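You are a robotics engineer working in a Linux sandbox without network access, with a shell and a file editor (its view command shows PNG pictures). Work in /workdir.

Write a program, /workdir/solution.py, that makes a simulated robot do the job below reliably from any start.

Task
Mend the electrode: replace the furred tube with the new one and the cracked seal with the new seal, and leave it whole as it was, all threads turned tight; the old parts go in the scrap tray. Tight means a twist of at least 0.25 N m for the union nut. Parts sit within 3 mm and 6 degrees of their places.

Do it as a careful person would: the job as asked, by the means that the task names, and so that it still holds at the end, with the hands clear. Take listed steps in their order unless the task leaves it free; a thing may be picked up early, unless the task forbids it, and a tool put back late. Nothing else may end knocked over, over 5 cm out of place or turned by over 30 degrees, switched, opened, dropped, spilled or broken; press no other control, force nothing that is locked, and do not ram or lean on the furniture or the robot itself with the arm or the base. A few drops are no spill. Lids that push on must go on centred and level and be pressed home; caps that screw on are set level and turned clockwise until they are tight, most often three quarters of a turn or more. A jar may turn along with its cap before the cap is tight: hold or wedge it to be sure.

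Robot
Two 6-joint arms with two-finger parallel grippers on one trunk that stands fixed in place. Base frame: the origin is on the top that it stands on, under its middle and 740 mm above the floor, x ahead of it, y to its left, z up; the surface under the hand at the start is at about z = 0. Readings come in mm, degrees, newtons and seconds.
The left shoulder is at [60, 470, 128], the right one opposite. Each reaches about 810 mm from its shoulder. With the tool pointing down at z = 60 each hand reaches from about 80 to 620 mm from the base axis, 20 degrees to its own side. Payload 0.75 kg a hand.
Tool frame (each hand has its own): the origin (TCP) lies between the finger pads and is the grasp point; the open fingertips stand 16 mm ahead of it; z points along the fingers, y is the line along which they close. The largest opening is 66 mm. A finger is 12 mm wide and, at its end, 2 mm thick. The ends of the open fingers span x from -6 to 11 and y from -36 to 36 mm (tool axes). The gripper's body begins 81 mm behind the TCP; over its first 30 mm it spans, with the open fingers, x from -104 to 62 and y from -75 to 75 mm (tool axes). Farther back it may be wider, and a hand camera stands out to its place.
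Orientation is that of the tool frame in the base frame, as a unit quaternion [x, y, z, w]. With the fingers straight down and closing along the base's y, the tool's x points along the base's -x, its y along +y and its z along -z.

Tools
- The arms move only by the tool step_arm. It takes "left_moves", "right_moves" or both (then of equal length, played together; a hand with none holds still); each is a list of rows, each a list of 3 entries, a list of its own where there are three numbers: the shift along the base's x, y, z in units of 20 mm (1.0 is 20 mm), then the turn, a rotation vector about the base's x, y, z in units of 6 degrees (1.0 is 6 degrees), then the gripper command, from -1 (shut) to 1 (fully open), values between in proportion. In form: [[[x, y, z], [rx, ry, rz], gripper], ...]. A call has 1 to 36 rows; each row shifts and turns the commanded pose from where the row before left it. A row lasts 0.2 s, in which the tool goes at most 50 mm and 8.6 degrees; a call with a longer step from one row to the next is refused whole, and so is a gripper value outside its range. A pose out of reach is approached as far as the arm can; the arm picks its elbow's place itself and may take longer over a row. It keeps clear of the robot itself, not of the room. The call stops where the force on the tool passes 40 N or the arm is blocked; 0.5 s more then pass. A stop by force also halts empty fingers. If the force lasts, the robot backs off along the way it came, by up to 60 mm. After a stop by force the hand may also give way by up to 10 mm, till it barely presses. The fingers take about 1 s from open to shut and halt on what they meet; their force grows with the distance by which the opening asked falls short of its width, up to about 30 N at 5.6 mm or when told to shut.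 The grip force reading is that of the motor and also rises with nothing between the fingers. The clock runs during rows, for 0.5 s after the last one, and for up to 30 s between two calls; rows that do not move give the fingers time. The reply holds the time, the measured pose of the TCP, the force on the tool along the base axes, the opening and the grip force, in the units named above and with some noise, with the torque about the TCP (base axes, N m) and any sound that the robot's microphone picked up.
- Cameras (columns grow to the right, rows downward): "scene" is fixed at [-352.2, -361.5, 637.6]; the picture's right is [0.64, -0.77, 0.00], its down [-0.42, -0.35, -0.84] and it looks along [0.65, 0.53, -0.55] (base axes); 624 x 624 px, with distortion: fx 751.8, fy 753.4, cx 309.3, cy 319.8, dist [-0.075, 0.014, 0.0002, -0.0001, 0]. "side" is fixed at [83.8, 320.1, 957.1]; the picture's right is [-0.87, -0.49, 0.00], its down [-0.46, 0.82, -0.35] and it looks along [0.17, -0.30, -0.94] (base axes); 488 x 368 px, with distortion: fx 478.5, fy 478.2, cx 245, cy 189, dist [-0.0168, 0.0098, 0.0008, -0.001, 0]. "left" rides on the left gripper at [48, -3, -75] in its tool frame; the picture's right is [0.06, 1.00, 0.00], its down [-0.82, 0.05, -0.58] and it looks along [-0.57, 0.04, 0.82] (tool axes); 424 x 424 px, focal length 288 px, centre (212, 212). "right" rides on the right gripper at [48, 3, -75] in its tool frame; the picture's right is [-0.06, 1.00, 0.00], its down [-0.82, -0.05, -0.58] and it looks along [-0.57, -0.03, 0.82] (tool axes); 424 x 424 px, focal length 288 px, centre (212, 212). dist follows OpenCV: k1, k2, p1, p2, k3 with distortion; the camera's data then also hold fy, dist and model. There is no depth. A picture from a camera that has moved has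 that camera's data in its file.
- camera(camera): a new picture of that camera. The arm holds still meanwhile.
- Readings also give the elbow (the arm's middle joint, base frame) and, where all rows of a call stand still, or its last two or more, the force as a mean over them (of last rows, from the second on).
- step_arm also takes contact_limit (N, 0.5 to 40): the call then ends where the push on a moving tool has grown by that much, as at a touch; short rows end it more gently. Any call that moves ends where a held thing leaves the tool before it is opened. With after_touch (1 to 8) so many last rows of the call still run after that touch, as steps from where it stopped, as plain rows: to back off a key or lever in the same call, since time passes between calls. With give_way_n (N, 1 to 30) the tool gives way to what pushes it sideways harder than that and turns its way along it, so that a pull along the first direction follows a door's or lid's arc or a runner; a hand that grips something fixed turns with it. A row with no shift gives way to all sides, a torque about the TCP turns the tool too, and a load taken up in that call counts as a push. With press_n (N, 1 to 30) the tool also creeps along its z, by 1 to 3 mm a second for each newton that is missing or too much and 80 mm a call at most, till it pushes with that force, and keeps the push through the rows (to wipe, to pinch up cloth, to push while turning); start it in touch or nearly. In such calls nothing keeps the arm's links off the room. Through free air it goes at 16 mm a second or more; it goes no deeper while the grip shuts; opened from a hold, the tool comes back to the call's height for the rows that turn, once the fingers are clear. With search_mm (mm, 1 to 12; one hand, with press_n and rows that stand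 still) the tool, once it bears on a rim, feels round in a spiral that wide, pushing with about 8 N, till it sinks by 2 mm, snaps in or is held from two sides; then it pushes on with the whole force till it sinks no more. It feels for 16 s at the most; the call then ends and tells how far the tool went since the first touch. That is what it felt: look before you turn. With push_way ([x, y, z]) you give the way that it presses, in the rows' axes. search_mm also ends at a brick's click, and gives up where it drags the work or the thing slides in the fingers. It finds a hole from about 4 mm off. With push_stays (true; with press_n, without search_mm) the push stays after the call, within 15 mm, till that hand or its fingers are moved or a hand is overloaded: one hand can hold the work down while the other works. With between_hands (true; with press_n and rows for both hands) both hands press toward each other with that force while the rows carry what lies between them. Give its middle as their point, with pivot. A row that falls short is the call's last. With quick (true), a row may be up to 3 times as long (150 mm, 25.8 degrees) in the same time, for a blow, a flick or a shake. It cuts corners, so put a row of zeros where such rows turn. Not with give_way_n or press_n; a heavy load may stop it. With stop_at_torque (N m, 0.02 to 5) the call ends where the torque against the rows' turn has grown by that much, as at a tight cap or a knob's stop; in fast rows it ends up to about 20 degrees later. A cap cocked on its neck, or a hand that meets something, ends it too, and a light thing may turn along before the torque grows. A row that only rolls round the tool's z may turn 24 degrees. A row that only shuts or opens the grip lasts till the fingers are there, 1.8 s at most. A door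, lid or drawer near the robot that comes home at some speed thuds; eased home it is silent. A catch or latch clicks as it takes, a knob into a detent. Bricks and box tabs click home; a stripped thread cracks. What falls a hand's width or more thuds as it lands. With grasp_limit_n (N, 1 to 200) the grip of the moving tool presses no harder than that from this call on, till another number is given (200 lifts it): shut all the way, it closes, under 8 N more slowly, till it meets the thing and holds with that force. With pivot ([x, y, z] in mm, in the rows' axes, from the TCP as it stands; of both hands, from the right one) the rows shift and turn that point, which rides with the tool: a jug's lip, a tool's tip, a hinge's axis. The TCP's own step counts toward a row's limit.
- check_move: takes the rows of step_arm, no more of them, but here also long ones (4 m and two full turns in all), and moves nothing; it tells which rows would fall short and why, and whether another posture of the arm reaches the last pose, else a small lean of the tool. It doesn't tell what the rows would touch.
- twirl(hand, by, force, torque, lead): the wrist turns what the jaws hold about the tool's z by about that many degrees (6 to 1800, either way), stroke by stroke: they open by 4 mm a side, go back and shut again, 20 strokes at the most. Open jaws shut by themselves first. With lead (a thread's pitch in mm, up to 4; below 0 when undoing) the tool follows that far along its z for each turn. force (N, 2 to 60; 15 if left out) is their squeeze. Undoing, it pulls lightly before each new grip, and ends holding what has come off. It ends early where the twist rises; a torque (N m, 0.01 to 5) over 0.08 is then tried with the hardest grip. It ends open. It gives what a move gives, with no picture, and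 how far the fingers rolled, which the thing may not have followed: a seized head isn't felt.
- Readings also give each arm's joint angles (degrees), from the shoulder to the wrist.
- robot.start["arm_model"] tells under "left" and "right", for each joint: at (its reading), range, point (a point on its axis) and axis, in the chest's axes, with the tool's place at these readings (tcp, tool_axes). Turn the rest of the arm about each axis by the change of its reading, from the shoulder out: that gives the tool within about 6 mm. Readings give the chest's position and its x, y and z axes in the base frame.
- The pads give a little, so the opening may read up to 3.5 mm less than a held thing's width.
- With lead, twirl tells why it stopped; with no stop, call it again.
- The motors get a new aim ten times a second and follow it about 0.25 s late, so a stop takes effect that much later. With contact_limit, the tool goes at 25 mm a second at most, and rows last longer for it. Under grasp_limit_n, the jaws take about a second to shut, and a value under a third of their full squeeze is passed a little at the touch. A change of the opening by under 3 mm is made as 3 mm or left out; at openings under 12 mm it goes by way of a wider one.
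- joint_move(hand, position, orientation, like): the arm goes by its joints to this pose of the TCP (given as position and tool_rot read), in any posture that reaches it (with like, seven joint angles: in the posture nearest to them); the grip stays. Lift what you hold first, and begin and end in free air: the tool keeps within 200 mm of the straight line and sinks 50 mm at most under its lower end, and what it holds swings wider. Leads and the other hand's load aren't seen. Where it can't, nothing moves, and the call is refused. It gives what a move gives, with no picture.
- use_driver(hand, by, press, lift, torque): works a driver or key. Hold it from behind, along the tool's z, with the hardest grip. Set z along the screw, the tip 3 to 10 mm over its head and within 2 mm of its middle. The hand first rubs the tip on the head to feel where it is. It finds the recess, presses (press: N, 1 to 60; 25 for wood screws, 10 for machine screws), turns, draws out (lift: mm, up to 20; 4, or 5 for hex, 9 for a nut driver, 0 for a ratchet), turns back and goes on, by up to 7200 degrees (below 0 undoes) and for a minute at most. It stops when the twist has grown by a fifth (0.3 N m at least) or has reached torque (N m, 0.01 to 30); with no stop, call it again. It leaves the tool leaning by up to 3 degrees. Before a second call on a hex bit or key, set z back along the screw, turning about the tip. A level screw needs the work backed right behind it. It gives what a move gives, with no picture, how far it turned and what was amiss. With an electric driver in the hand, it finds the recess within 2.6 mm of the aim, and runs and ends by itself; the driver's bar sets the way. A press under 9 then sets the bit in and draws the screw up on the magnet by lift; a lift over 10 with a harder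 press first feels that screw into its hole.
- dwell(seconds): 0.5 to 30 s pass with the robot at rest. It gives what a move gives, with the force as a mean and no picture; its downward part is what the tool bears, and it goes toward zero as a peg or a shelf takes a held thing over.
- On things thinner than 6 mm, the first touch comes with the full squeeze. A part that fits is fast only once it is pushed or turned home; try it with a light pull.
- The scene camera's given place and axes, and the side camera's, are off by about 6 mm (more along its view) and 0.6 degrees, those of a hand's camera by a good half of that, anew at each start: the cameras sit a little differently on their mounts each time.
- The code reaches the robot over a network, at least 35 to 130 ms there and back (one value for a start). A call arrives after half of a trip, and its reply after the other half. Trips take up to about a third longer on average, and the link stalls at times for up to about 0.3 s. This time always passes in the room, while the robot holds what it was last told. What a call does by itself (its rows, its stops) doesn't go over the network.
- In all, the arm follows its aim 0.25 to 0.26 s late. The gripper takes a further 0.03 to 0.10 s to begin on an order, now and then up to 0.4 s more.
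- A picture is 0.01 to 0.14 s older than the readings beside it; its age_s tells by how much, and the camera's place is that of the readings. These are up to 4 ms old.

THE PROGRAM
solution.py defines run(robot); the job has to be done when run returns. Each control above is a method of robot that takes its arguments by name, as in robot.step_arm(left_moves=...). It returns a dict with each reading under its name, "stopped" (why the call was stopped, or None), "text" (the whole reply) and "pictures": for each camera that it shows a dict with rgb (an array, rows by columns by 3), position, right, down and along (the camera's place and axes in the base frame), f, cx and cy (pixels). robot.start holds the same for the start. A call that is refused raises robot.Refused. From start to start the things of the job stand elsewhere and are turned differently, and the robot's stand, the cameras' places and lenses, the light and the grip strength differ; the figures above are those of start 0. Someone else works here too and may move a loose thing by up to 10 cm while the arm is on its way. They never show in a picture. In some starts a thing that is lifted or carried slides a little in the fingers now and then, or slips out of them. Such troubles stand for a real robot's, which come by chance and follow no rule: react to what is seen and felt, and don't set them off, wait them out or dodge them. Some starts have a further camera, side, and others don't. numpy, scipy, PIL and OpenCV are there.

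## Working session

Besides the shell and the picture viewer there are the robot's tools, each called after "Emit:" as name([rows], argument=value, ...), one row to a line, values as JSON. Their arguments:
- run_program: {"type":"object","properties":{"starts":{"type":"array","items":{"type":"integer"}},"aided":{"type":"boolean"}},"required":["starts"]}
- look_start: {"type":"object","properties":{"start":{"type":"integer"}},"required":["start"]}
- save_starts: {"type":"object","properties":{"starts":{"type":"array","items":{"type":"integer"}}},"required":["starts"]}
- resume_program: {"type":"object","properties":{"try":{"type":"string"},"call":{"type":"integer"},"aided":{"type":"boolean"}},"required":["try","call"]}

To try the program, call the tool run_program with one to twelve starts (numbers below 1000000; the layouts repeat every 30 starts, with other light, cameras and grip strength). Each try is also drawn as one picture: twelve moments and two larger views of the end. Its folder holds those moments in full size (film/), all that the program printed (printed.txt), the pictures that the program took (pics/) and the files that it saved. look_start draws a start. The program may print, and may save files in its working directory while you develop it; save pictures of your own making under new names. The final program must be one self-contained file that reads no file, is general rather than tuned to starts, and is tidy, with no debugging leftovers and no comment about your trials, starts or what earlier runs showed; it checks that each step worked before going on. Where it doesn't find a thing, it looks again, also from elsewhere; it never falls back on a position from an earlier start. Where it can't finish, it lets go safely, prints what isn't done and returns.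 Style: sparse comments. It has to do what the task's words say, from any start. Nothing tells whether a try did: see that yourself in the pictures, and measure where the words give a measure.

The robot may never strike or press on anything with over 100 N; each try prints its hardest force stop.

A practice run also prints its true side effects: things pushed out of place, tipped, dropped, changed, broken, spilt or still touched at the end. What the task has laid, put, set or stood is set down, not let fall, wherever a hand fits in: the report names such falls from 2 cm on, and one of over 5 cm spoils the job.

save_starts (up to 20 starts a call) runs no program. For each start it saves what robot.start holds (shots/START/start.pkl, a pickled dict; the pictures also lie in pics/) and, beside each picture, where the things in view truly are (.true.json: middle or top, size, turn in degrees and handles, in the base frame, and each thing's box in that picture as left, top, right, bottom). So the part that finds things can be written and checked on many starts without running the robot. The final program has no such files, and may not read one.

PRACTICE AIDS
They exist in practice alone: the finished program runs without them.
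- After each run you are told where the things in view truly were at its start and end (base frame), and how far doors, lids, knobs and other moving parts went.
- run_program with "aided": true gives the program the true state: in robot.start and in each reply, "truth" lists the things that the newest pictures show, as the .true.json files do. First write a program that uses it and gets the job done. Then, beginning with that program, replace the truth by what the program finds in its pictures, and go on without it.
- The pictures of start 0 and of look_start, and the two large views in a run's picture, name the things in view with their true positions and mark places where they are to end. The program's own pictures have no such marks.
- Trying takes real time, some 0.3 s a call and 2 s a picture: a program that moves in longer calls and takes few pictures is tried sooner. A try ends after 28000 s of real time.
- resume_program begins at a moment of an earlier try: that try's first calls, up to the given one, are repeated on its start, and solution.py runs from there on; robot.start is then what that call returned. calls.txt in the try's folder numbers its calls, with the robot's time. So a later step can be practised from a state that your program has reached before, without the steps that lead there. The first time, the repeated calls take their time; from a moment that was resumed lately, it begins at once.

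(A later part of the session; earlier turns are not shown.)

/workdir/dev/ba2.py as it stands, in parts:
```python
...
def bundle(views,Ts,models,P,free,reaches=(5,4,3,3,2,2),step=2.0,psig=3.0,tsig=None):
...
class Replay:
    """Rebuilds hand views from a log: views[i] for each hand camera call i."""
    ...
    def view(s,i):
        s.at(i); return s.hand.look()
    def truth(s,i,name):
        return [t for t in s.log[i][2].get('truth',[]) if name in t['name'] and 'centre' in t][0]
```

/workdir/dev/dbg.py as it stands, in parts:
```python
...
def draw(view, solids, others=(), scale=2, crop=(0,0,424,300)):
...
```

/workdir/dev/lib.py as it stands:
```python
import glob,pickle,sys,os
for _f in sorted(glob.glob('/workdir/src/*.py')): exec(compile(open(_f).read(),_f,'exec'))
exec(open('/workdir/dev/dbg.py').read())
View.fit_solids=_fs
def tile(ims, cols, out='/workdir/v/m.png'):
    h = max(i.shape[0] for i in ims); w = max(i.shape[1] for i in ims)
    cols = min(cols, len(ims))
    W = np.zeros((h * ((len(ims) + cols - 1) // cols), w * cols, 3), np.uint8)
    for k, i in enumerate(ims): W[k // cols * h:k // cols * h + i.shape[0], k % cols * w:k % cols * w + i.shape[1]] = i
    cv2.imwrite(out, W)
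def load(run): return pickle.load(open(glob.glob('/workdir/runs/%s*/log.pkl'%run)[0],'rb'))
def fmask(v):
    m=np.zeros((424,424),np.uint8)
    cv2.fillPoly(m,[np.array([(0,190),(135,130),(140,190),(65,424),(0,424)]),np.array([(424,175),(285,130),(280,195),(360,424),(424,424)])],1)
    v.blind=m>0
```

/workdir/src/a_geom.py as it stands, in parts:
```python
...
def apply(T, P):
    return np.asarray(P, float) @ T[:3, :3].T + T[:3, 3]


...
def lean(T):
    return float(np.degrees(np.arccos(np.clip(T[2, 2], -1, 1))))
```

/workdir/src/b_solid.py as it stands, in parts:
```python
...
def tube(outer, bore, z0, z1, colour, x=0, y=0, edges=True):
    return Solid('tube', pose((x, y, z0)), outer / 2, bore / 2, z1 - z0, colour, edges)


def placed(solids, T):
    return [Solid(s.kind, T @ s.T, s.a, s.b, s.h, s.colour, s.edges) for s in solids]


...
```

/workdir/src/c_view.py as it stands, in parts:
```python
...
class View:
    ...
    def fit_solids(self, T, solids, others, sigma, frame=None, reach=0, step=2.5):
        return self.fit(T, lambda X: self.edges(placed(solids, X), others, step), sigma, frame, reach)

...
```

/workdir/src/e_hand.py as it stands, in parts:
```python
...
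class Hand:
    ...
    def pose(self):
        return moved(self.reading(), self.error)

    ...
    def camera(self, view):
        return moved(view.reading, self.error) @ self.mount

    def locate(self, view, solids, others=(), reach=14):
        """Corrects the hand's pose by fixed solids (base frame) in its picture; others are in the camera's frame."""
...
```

View /workdir/v/m.png

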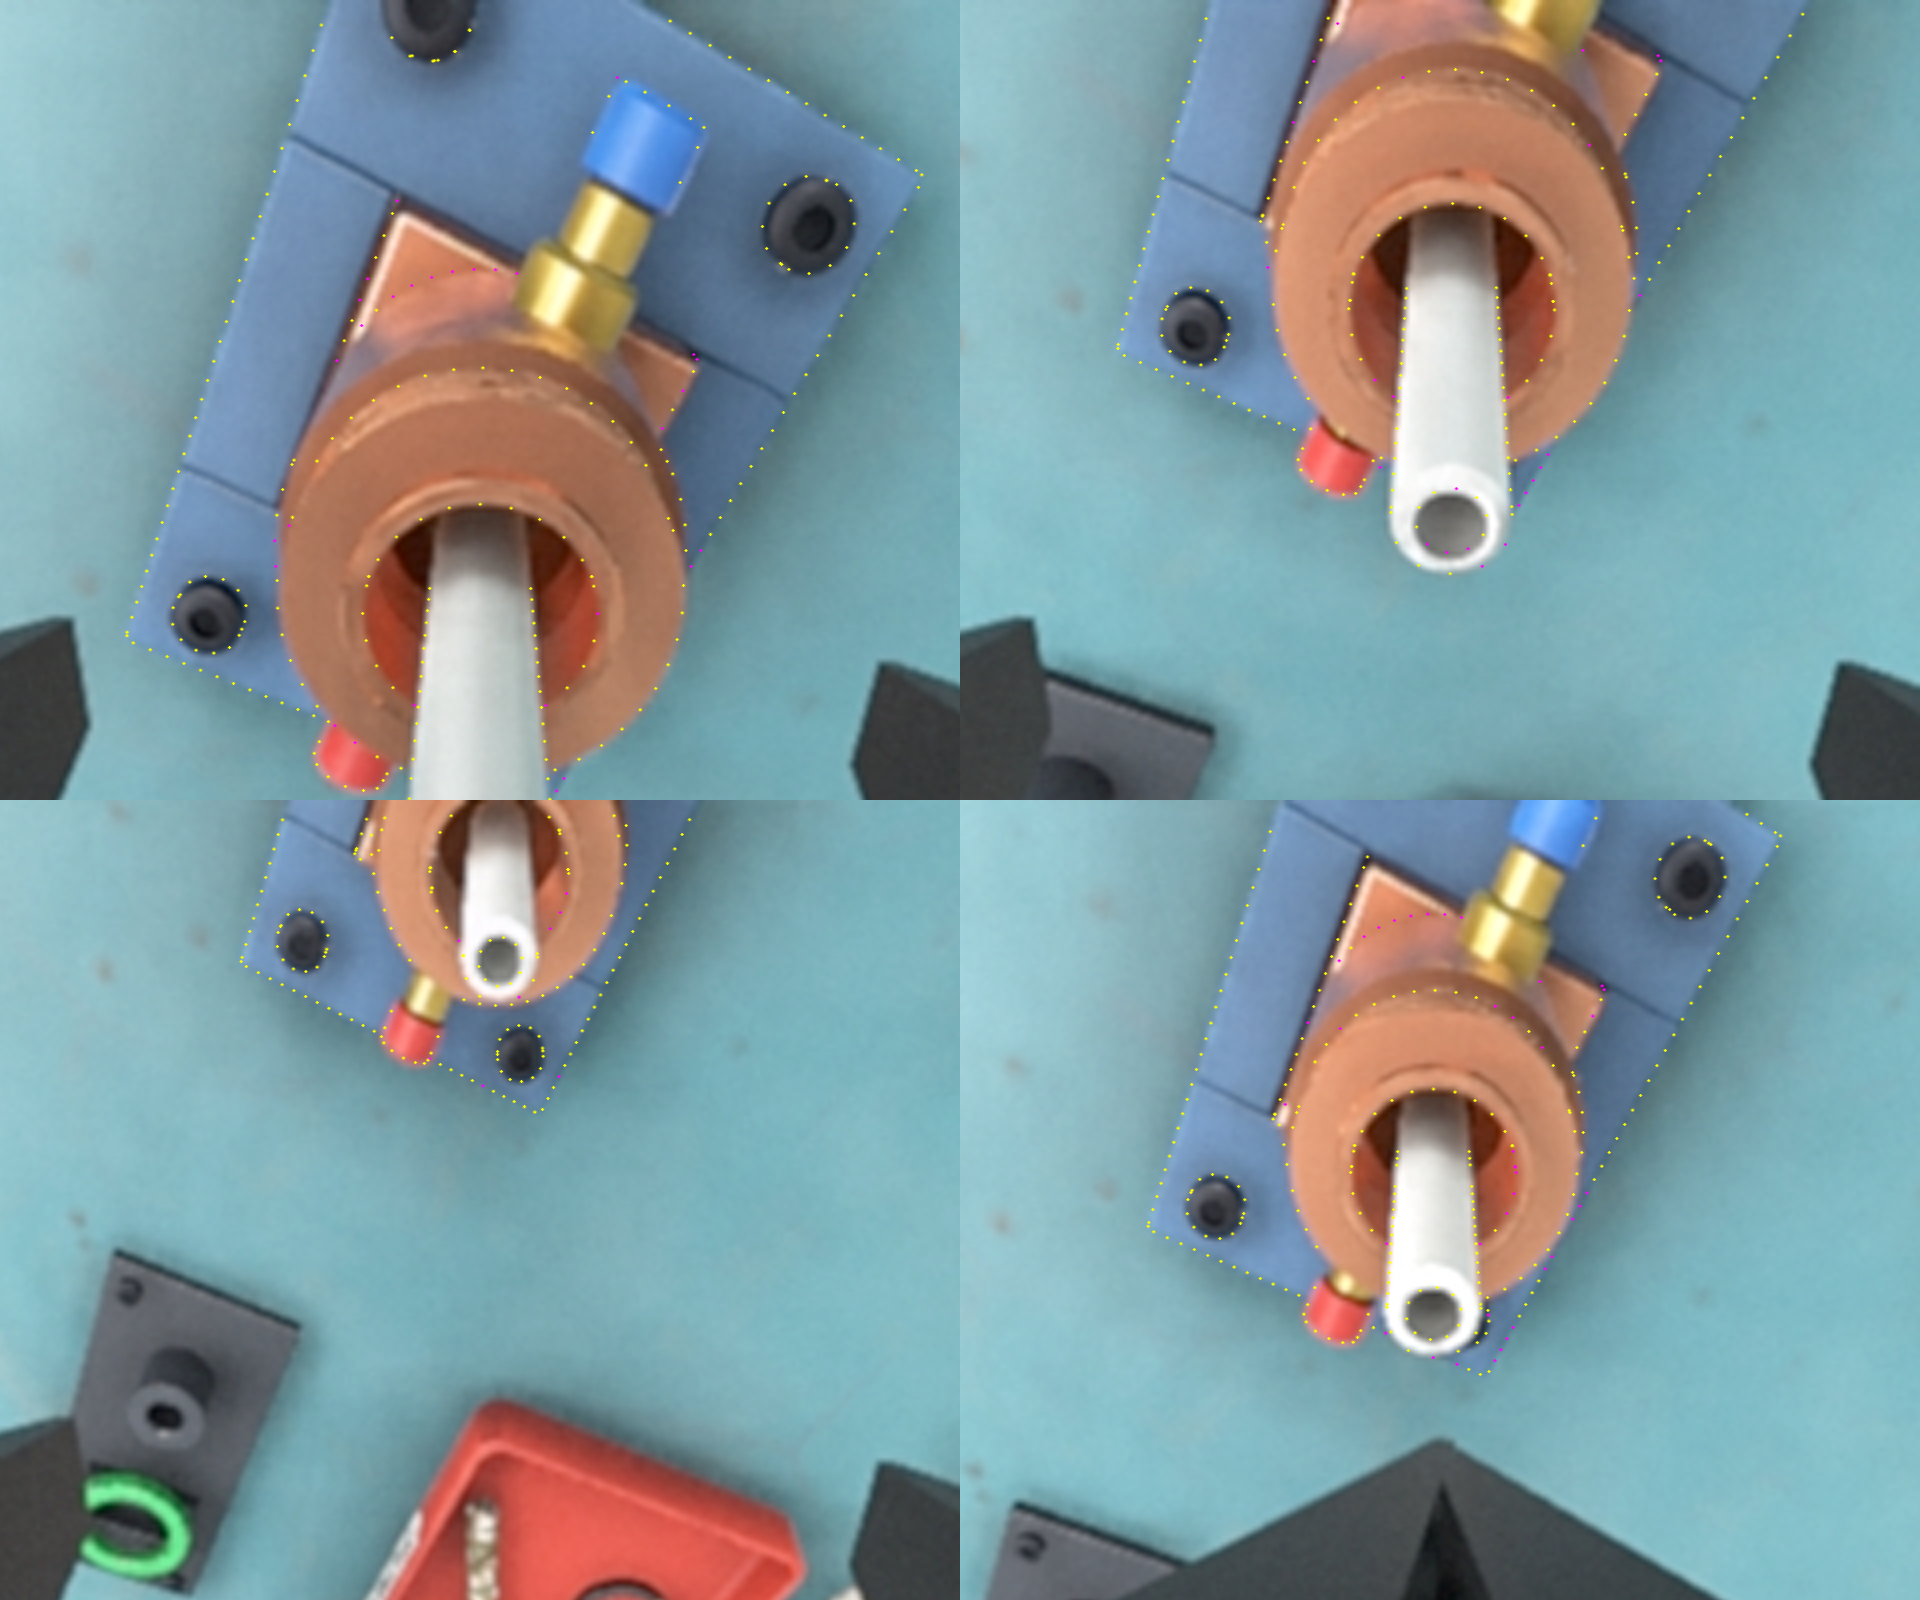

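```bash
cd /workdir/dev; cat > a11.py <<'E'
from ba2 import *
R=Replay('015'); H=np.array([210,100,0.])
BR=(110,85,35,1)
def nt(P): return [tube(P['bd'],0,0,P['bl'],BR),tube(9.2,5.5,P['bl'],84.1,WHITE)]
P=dict(bd=8.2,bl=15)
views=[];Ts=[];ms=[]
errs={95:[-4.75,-6.88,1.75,-2.18,0.11,-0.89],98:[-5.96,-5.65,1.46,-2.19,-1.35,-0.84],101:[-5.42,-5.48,1.53,-2.28,-1.24,-0.71],103:[-4.51,-6.1,1.07,-2.12,-0.82,-0.89]}
for i in errs:
    v=R.view(i); R.hand.error=np.array(errs[i]); C=R.hand.camera(v)
    G=inv(R.hand.mount)@pose((2.5,0,70),(0,180,0))
    T,sh,n=v.fit_solids(G,nt(P),(),(3,1,3,1.5,5,0.01),frame=inv(R.hand.mount),step=1.5)
    print(sh,n,apply(C@T,(0,0,42.5)).round(1),lean(C@T),R.truth(i,'new tube'),apply(R.hand.mount@T,[(0,0,0),(0,0,60)]).round(1))
    views.append(v);Ts.append(T);ms.append(nt)
P,Ts=bundle(views,Ts,ms,P,['bd','bl'],step=1.0,psig=10,tsig=1)
for i,v,T in zip(errs,views,Ts):
    R.hand.error=np.array(errs[i]); C=R.hand.camera(v); print(apply(C@T,(0,0,42.5)).round(1),lean(C@T))
ims=[draw(v,placed(m(P),T),scale=4,crop=(160,70,270,260)) for v,T,m in zip(views,Ts,ms)]
def ns(P): return STAND+[tube(P['o'],P['i'],14,P['t'],GREEN,y=-50)]
P=dict(o=35,i=25,t=20); views=[];Ts=[]
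for i in (88,90,120,122,137):
    v=R.view(i); R.hand.error=np.array([-5,-6.8,3,-2.4,-0.1,-0.8]); W=pose(H+[-20,-162,0])
    print(R.hand.locate(v,placed(ns(P),W),(),10)); views.append(v); Ts.append(inv(R.hand.camera(v))@W)
P,Ts=bundle(views,Ts,[ns]*5,P,['o','i','t'],step=1.5)
ims+=[draw(v,placed(ns(P),T),scale=4,crop=(160,10,270,200)) for v,T in zip(views[1:],Ts[1:])]
tile(ims,4)
E
python a11.py
```

```text
0.7611940298507462 51 [190.4 -63.   76.5] 2.0828754416680466 {'name': 'new tube', 'centre': [190.0, -63.0, 79.0], 'size': [9.0, 9.0, 85.0], 'yaw': -90.0, 'tilt': 1, 'foot_top_z': [36.0, 121.0]} [[ 3.7 -0.4 69.4]
 [ 2.8  0.   9.4]]
0.6166666666666667 37 [210.2  96.9 140.8] 0.7554032959605156 {'name': 'new tube', 'centre': [212.0, 97.0, 139.0], 'size': [9.0, 9.0, 85.0], 'yaw': -82.0, 'tilt': 2, 'foot_top_z': [97.0, 182.0]} [[ 2.  -0.  67.1]
 [ 3.2 -0.   7.1]]
0.6129032258064516 38 [211.9  99.2 133.5] 0.8356442736132456 {'name': 'new tube', 'centre': [213.0, 100.0, 133.0], 'size': [9.0, 9.0, 85.0], 'yaw': -81.0, 'tilt': 2, 'foot_top_z': [90.0, 175.0]} [[ 1.9 -0.1 67.4]
 [ 3.  -0.1  7.5]]
0.640625 41 [210.9  99.9 107.6] 1.7072492047746186 {'name': 'new tube', 'centre': [211.0, 100.0, 107.0], 'size': [9.0, 9.0, 85.0], 'yaw': -82.0, 'tilt': 2, 'foot_top_z': [64.0, 149.0]} [[ 2.7 -0.1 67.3]
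 [ 3.2 -0.1  7.3]]
median err 0.163 bd=8.33(0.12) bl=15.46(0.29)
[190.4 -63.   76.7] 1.9941117373479929
[209.9  97.6 142.2] 0.46488453952470515
[211.6 100.  135.1] 0.26922613102870374
[210.6 100.4 109. ] 1.1379889339925773
True
True
True
True
True
median err 0.268 o=34.90(0.03) i=25.24(0.03) t=19.64(0.04)
```

View /workdir/v/m.png

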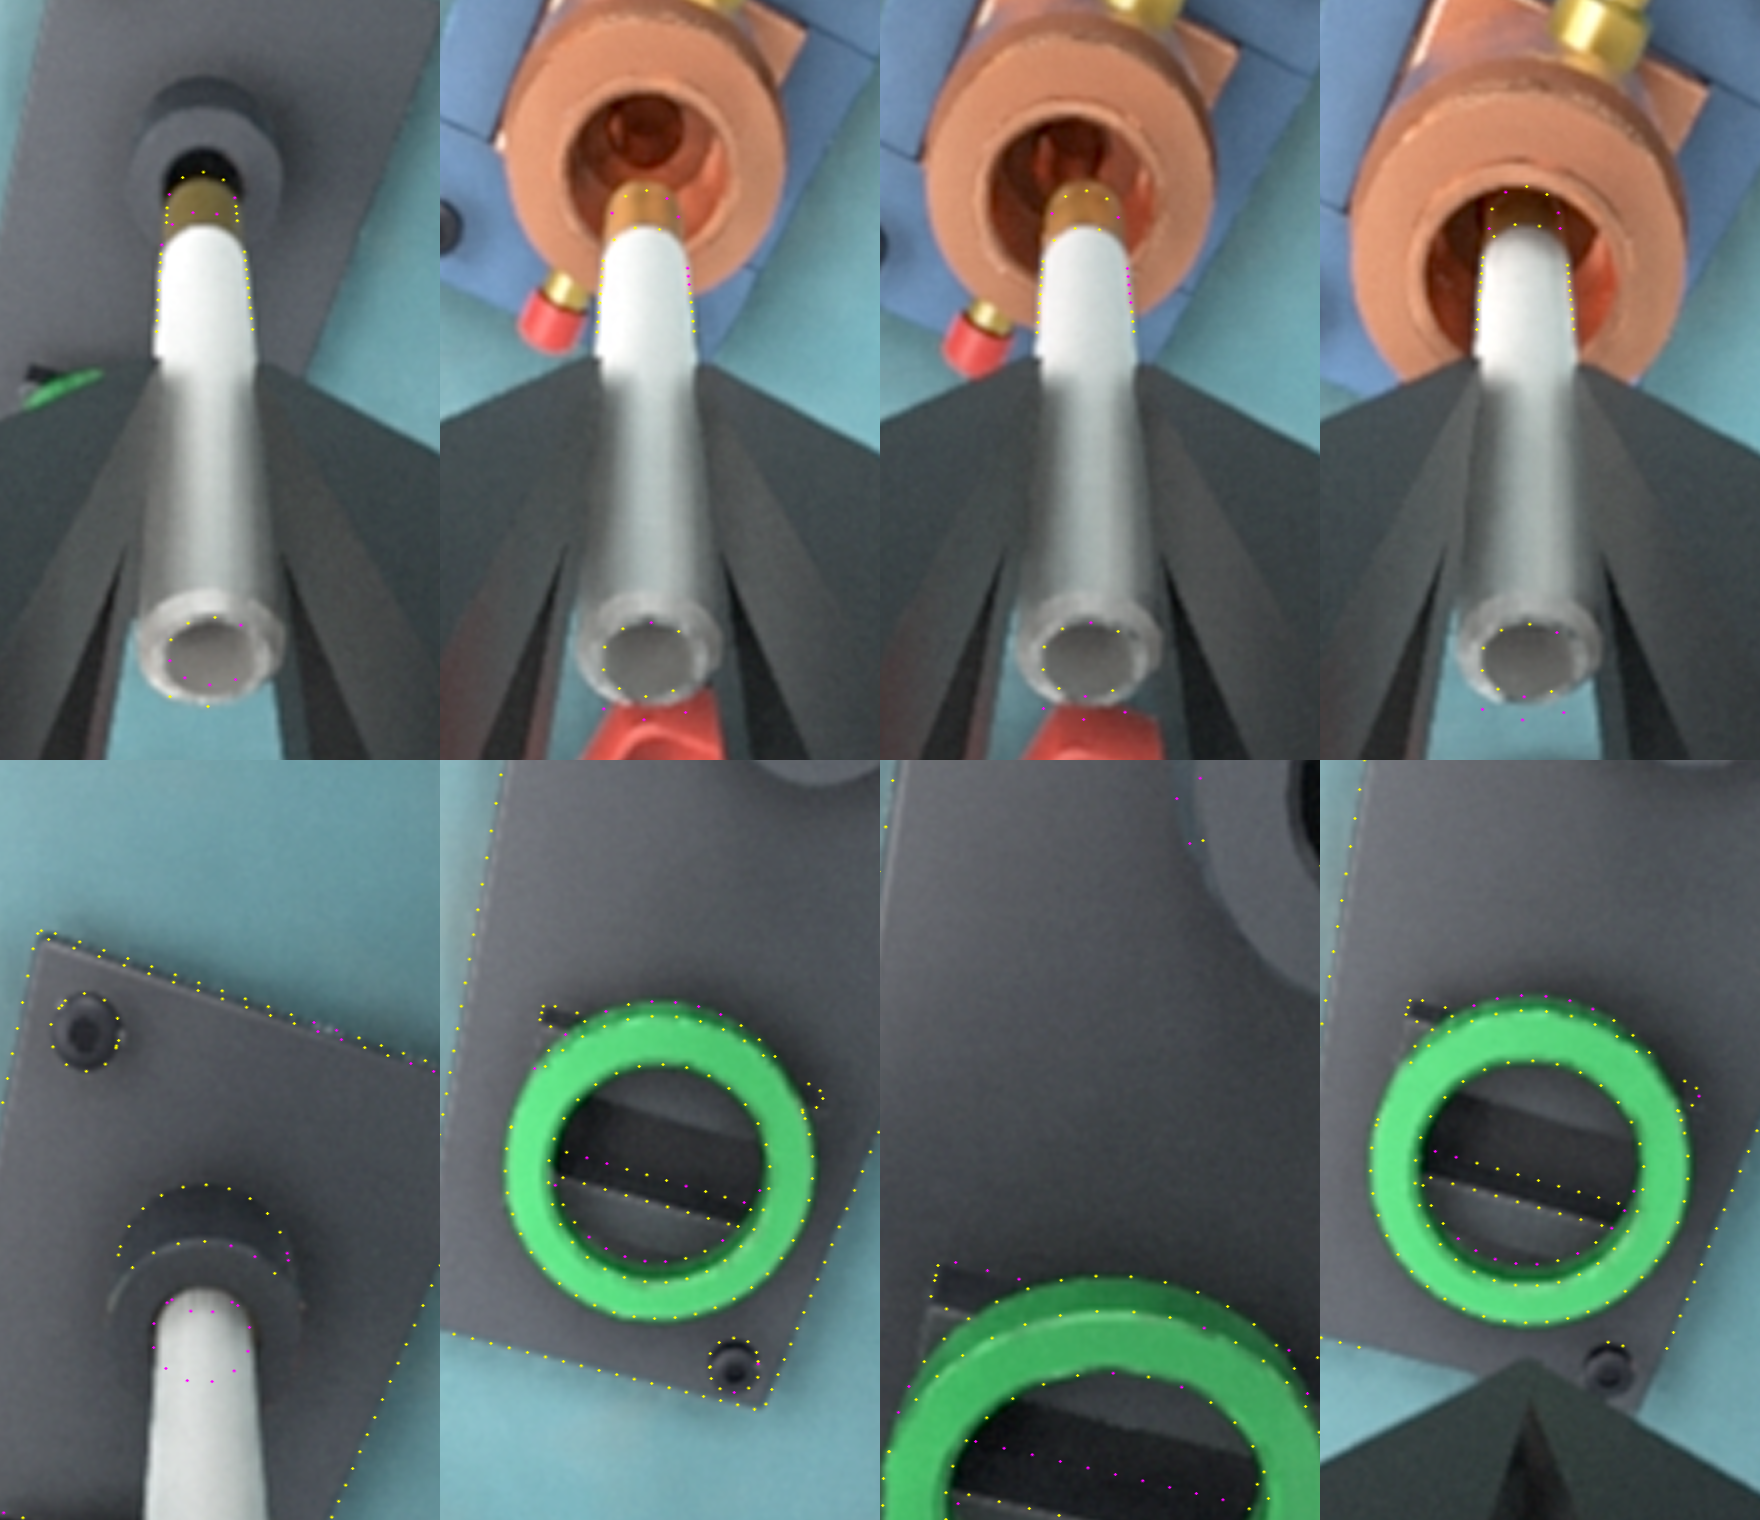

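```bash
cd /workdir/dev; cat > a11.py <<'E'
from ba2 import *
R=Replay('015'); H=np.array([210,100,0.])
BR=(110,85,35,1); W1=(150,152,150,1)
def nt(P): return [tube(8.4,0,0,P['bl'],BR,edges=False),tube(P['od'],5.5,P['bl'],84,W1),tube(7.8,5.5,84,85,W1)]
errs={95:[-4.75,-6.88,1.75,-2.18,0.11,-0.89],98:[-5.96,-5.65,1.46,-2.19,-1.35,-0.84],101:[-5.42,-5.48,1.53,-2.28,-1.24,-0.71],103:[-4.51,-6.1,1.07,-2.12,-0.82,-0.89],107:[-4.66,-5.8,1.49,-2.23,-0.86,-0.85]}
V={i:R.view(i) for i in errs}
for bl in (16,18,20,22):
  P=dict(od=9.1,bl=bl); ims=[]
  for i in errs:
    v=V[i]; R.hand.error=np.array(errs[i]); C=R.hand.camera(v)
    G=inv(R.hand.mount)@pose((2.5,0,70),(0,180,0))
    T,sh,n=v.fit_solids(G,nt(P),(),(3,1,3,1.5,5,0.01),frame=inv(R.hand.mount),step=1.0)
    t=R.truth(i,'new tube')
    print(bl,round(sh,2),n,(apply(C@T,(0,0,42.5))-t['centre']).round(1),round(lean(C@T),1),t['tilt'],apply(R.hand.mount@T,[(0,0,0),(0,0,60)]).round(1).tolist())
    ims.append(draw(v,placed(nt(P),T),scale=4,crop=(170,90,260,260)))
  if bl==20: tile(ims,5)
E
python a11.py
```

```text
16 0.97 74 [0.3 0.5 0.3] 0.6 1 [[2.5, -0.3, 66.7], [4.2, -0.0, 6.7]]
16 0.76 58 [-2.   0.5  1.9] 0.5 2 [[2.4, -0.1, 66.9], [3.9, -0.0, 6.9]]
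16 0.73 55 [-1.3 -0.3  0.6] 0.5 2 [[2.2, -0.1, 67.3], [3.7, -0.1, 7.3]]
16 0.92 69 [-0.3  0.3  1.3] 0.7 2 [[2.4, -0.1, 66.6], [4.1, -0.1, 6.6]]
16 0.97 73 [-0.4  0.5  1.5] 1.3 0 [[2.4, -0.0, 66.7], [4.0, -0.1, 6.7]]
18 0.97 71 [ 0.2  0.6 -0.3] 0.6 1 [[3.1, -0.3, 67.3], [4.0, -0.1, 7.3]]
18 0.77 56 [-2.1  0.6  1.5] 1.1 2 [[3.0, -0.1, 67.4], [3.8, -0.0, 7.4]]
18 0.75 54 [-1.4 -0.1  0.3] 1.2 2 [[3.0, -0.1, 67.7], [3.7, -0.1, 7.7]]
18 0.91 64 [-0.4  0.5  0.9] 1.3 2 [[3.1, -0.1, 67.0], [4.1, -0.1, 7.0]]
18 0.97 68 [-0.5  0.8  1.4] 0.8 0 [[3.1, -0.0, 66.8], [4.2, -0.1, 6.9]]
20 0.96 69 [ 0.2  0.6 -1.2] 1.4 1 [[3.8, -0.4, 68.1], [3.7, -0.1, 8.1]]
20 0.77 55 [-2.1  0.7  0.8] 1.9 2 [[3.8, -0.1, 68.0], [3.6, -0.1, 8.0]]
20 0.75 52 [-1.5  0.1 -0.2] 2.0 2 [[3.7, -0.1, 68.2], [3.6, -0.1, 8.2]]
20 0.91 62 [-0.5  0.6  0.4] 2.1 2 [[3.8, -0.1, 67.6], [4.0, -0.1, 7.6]]
20 0.97 65 [-0.6  0.9  1. ] 0.1 0 [[3.8, -0.1, 67.3], [4.1, -0.1, 7.3]]
22 0.94 66 [ 0.2  0.6 -2.1] 2.5 1 [[4.6, -0.4, 69.0], [3.3, -0.1, 9.0]]
22 0.74 52 [-2.2  0.8  0.1] 3.0 2 [[4.6, -0.1, 68.8], [3.4, -0.1, 8.8]]
22 0.75 50 [-1.5  0.2 -0.9] 3.0 2 [[4.6, -0.1, 68.9], [3.4, -0.1, 8.9]]
22 0.88 59 [-0.5  0.7 -0.4] 3.1 2 [[4.6, -0.1, 68.3], [3.7, -0.1, 8.3]]
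22 0.94 63 [-0.6  1.   0.2] 0.9 0 [[4.6, -0.1, 68.0], [3.9, -0.1, 8.0]]
```

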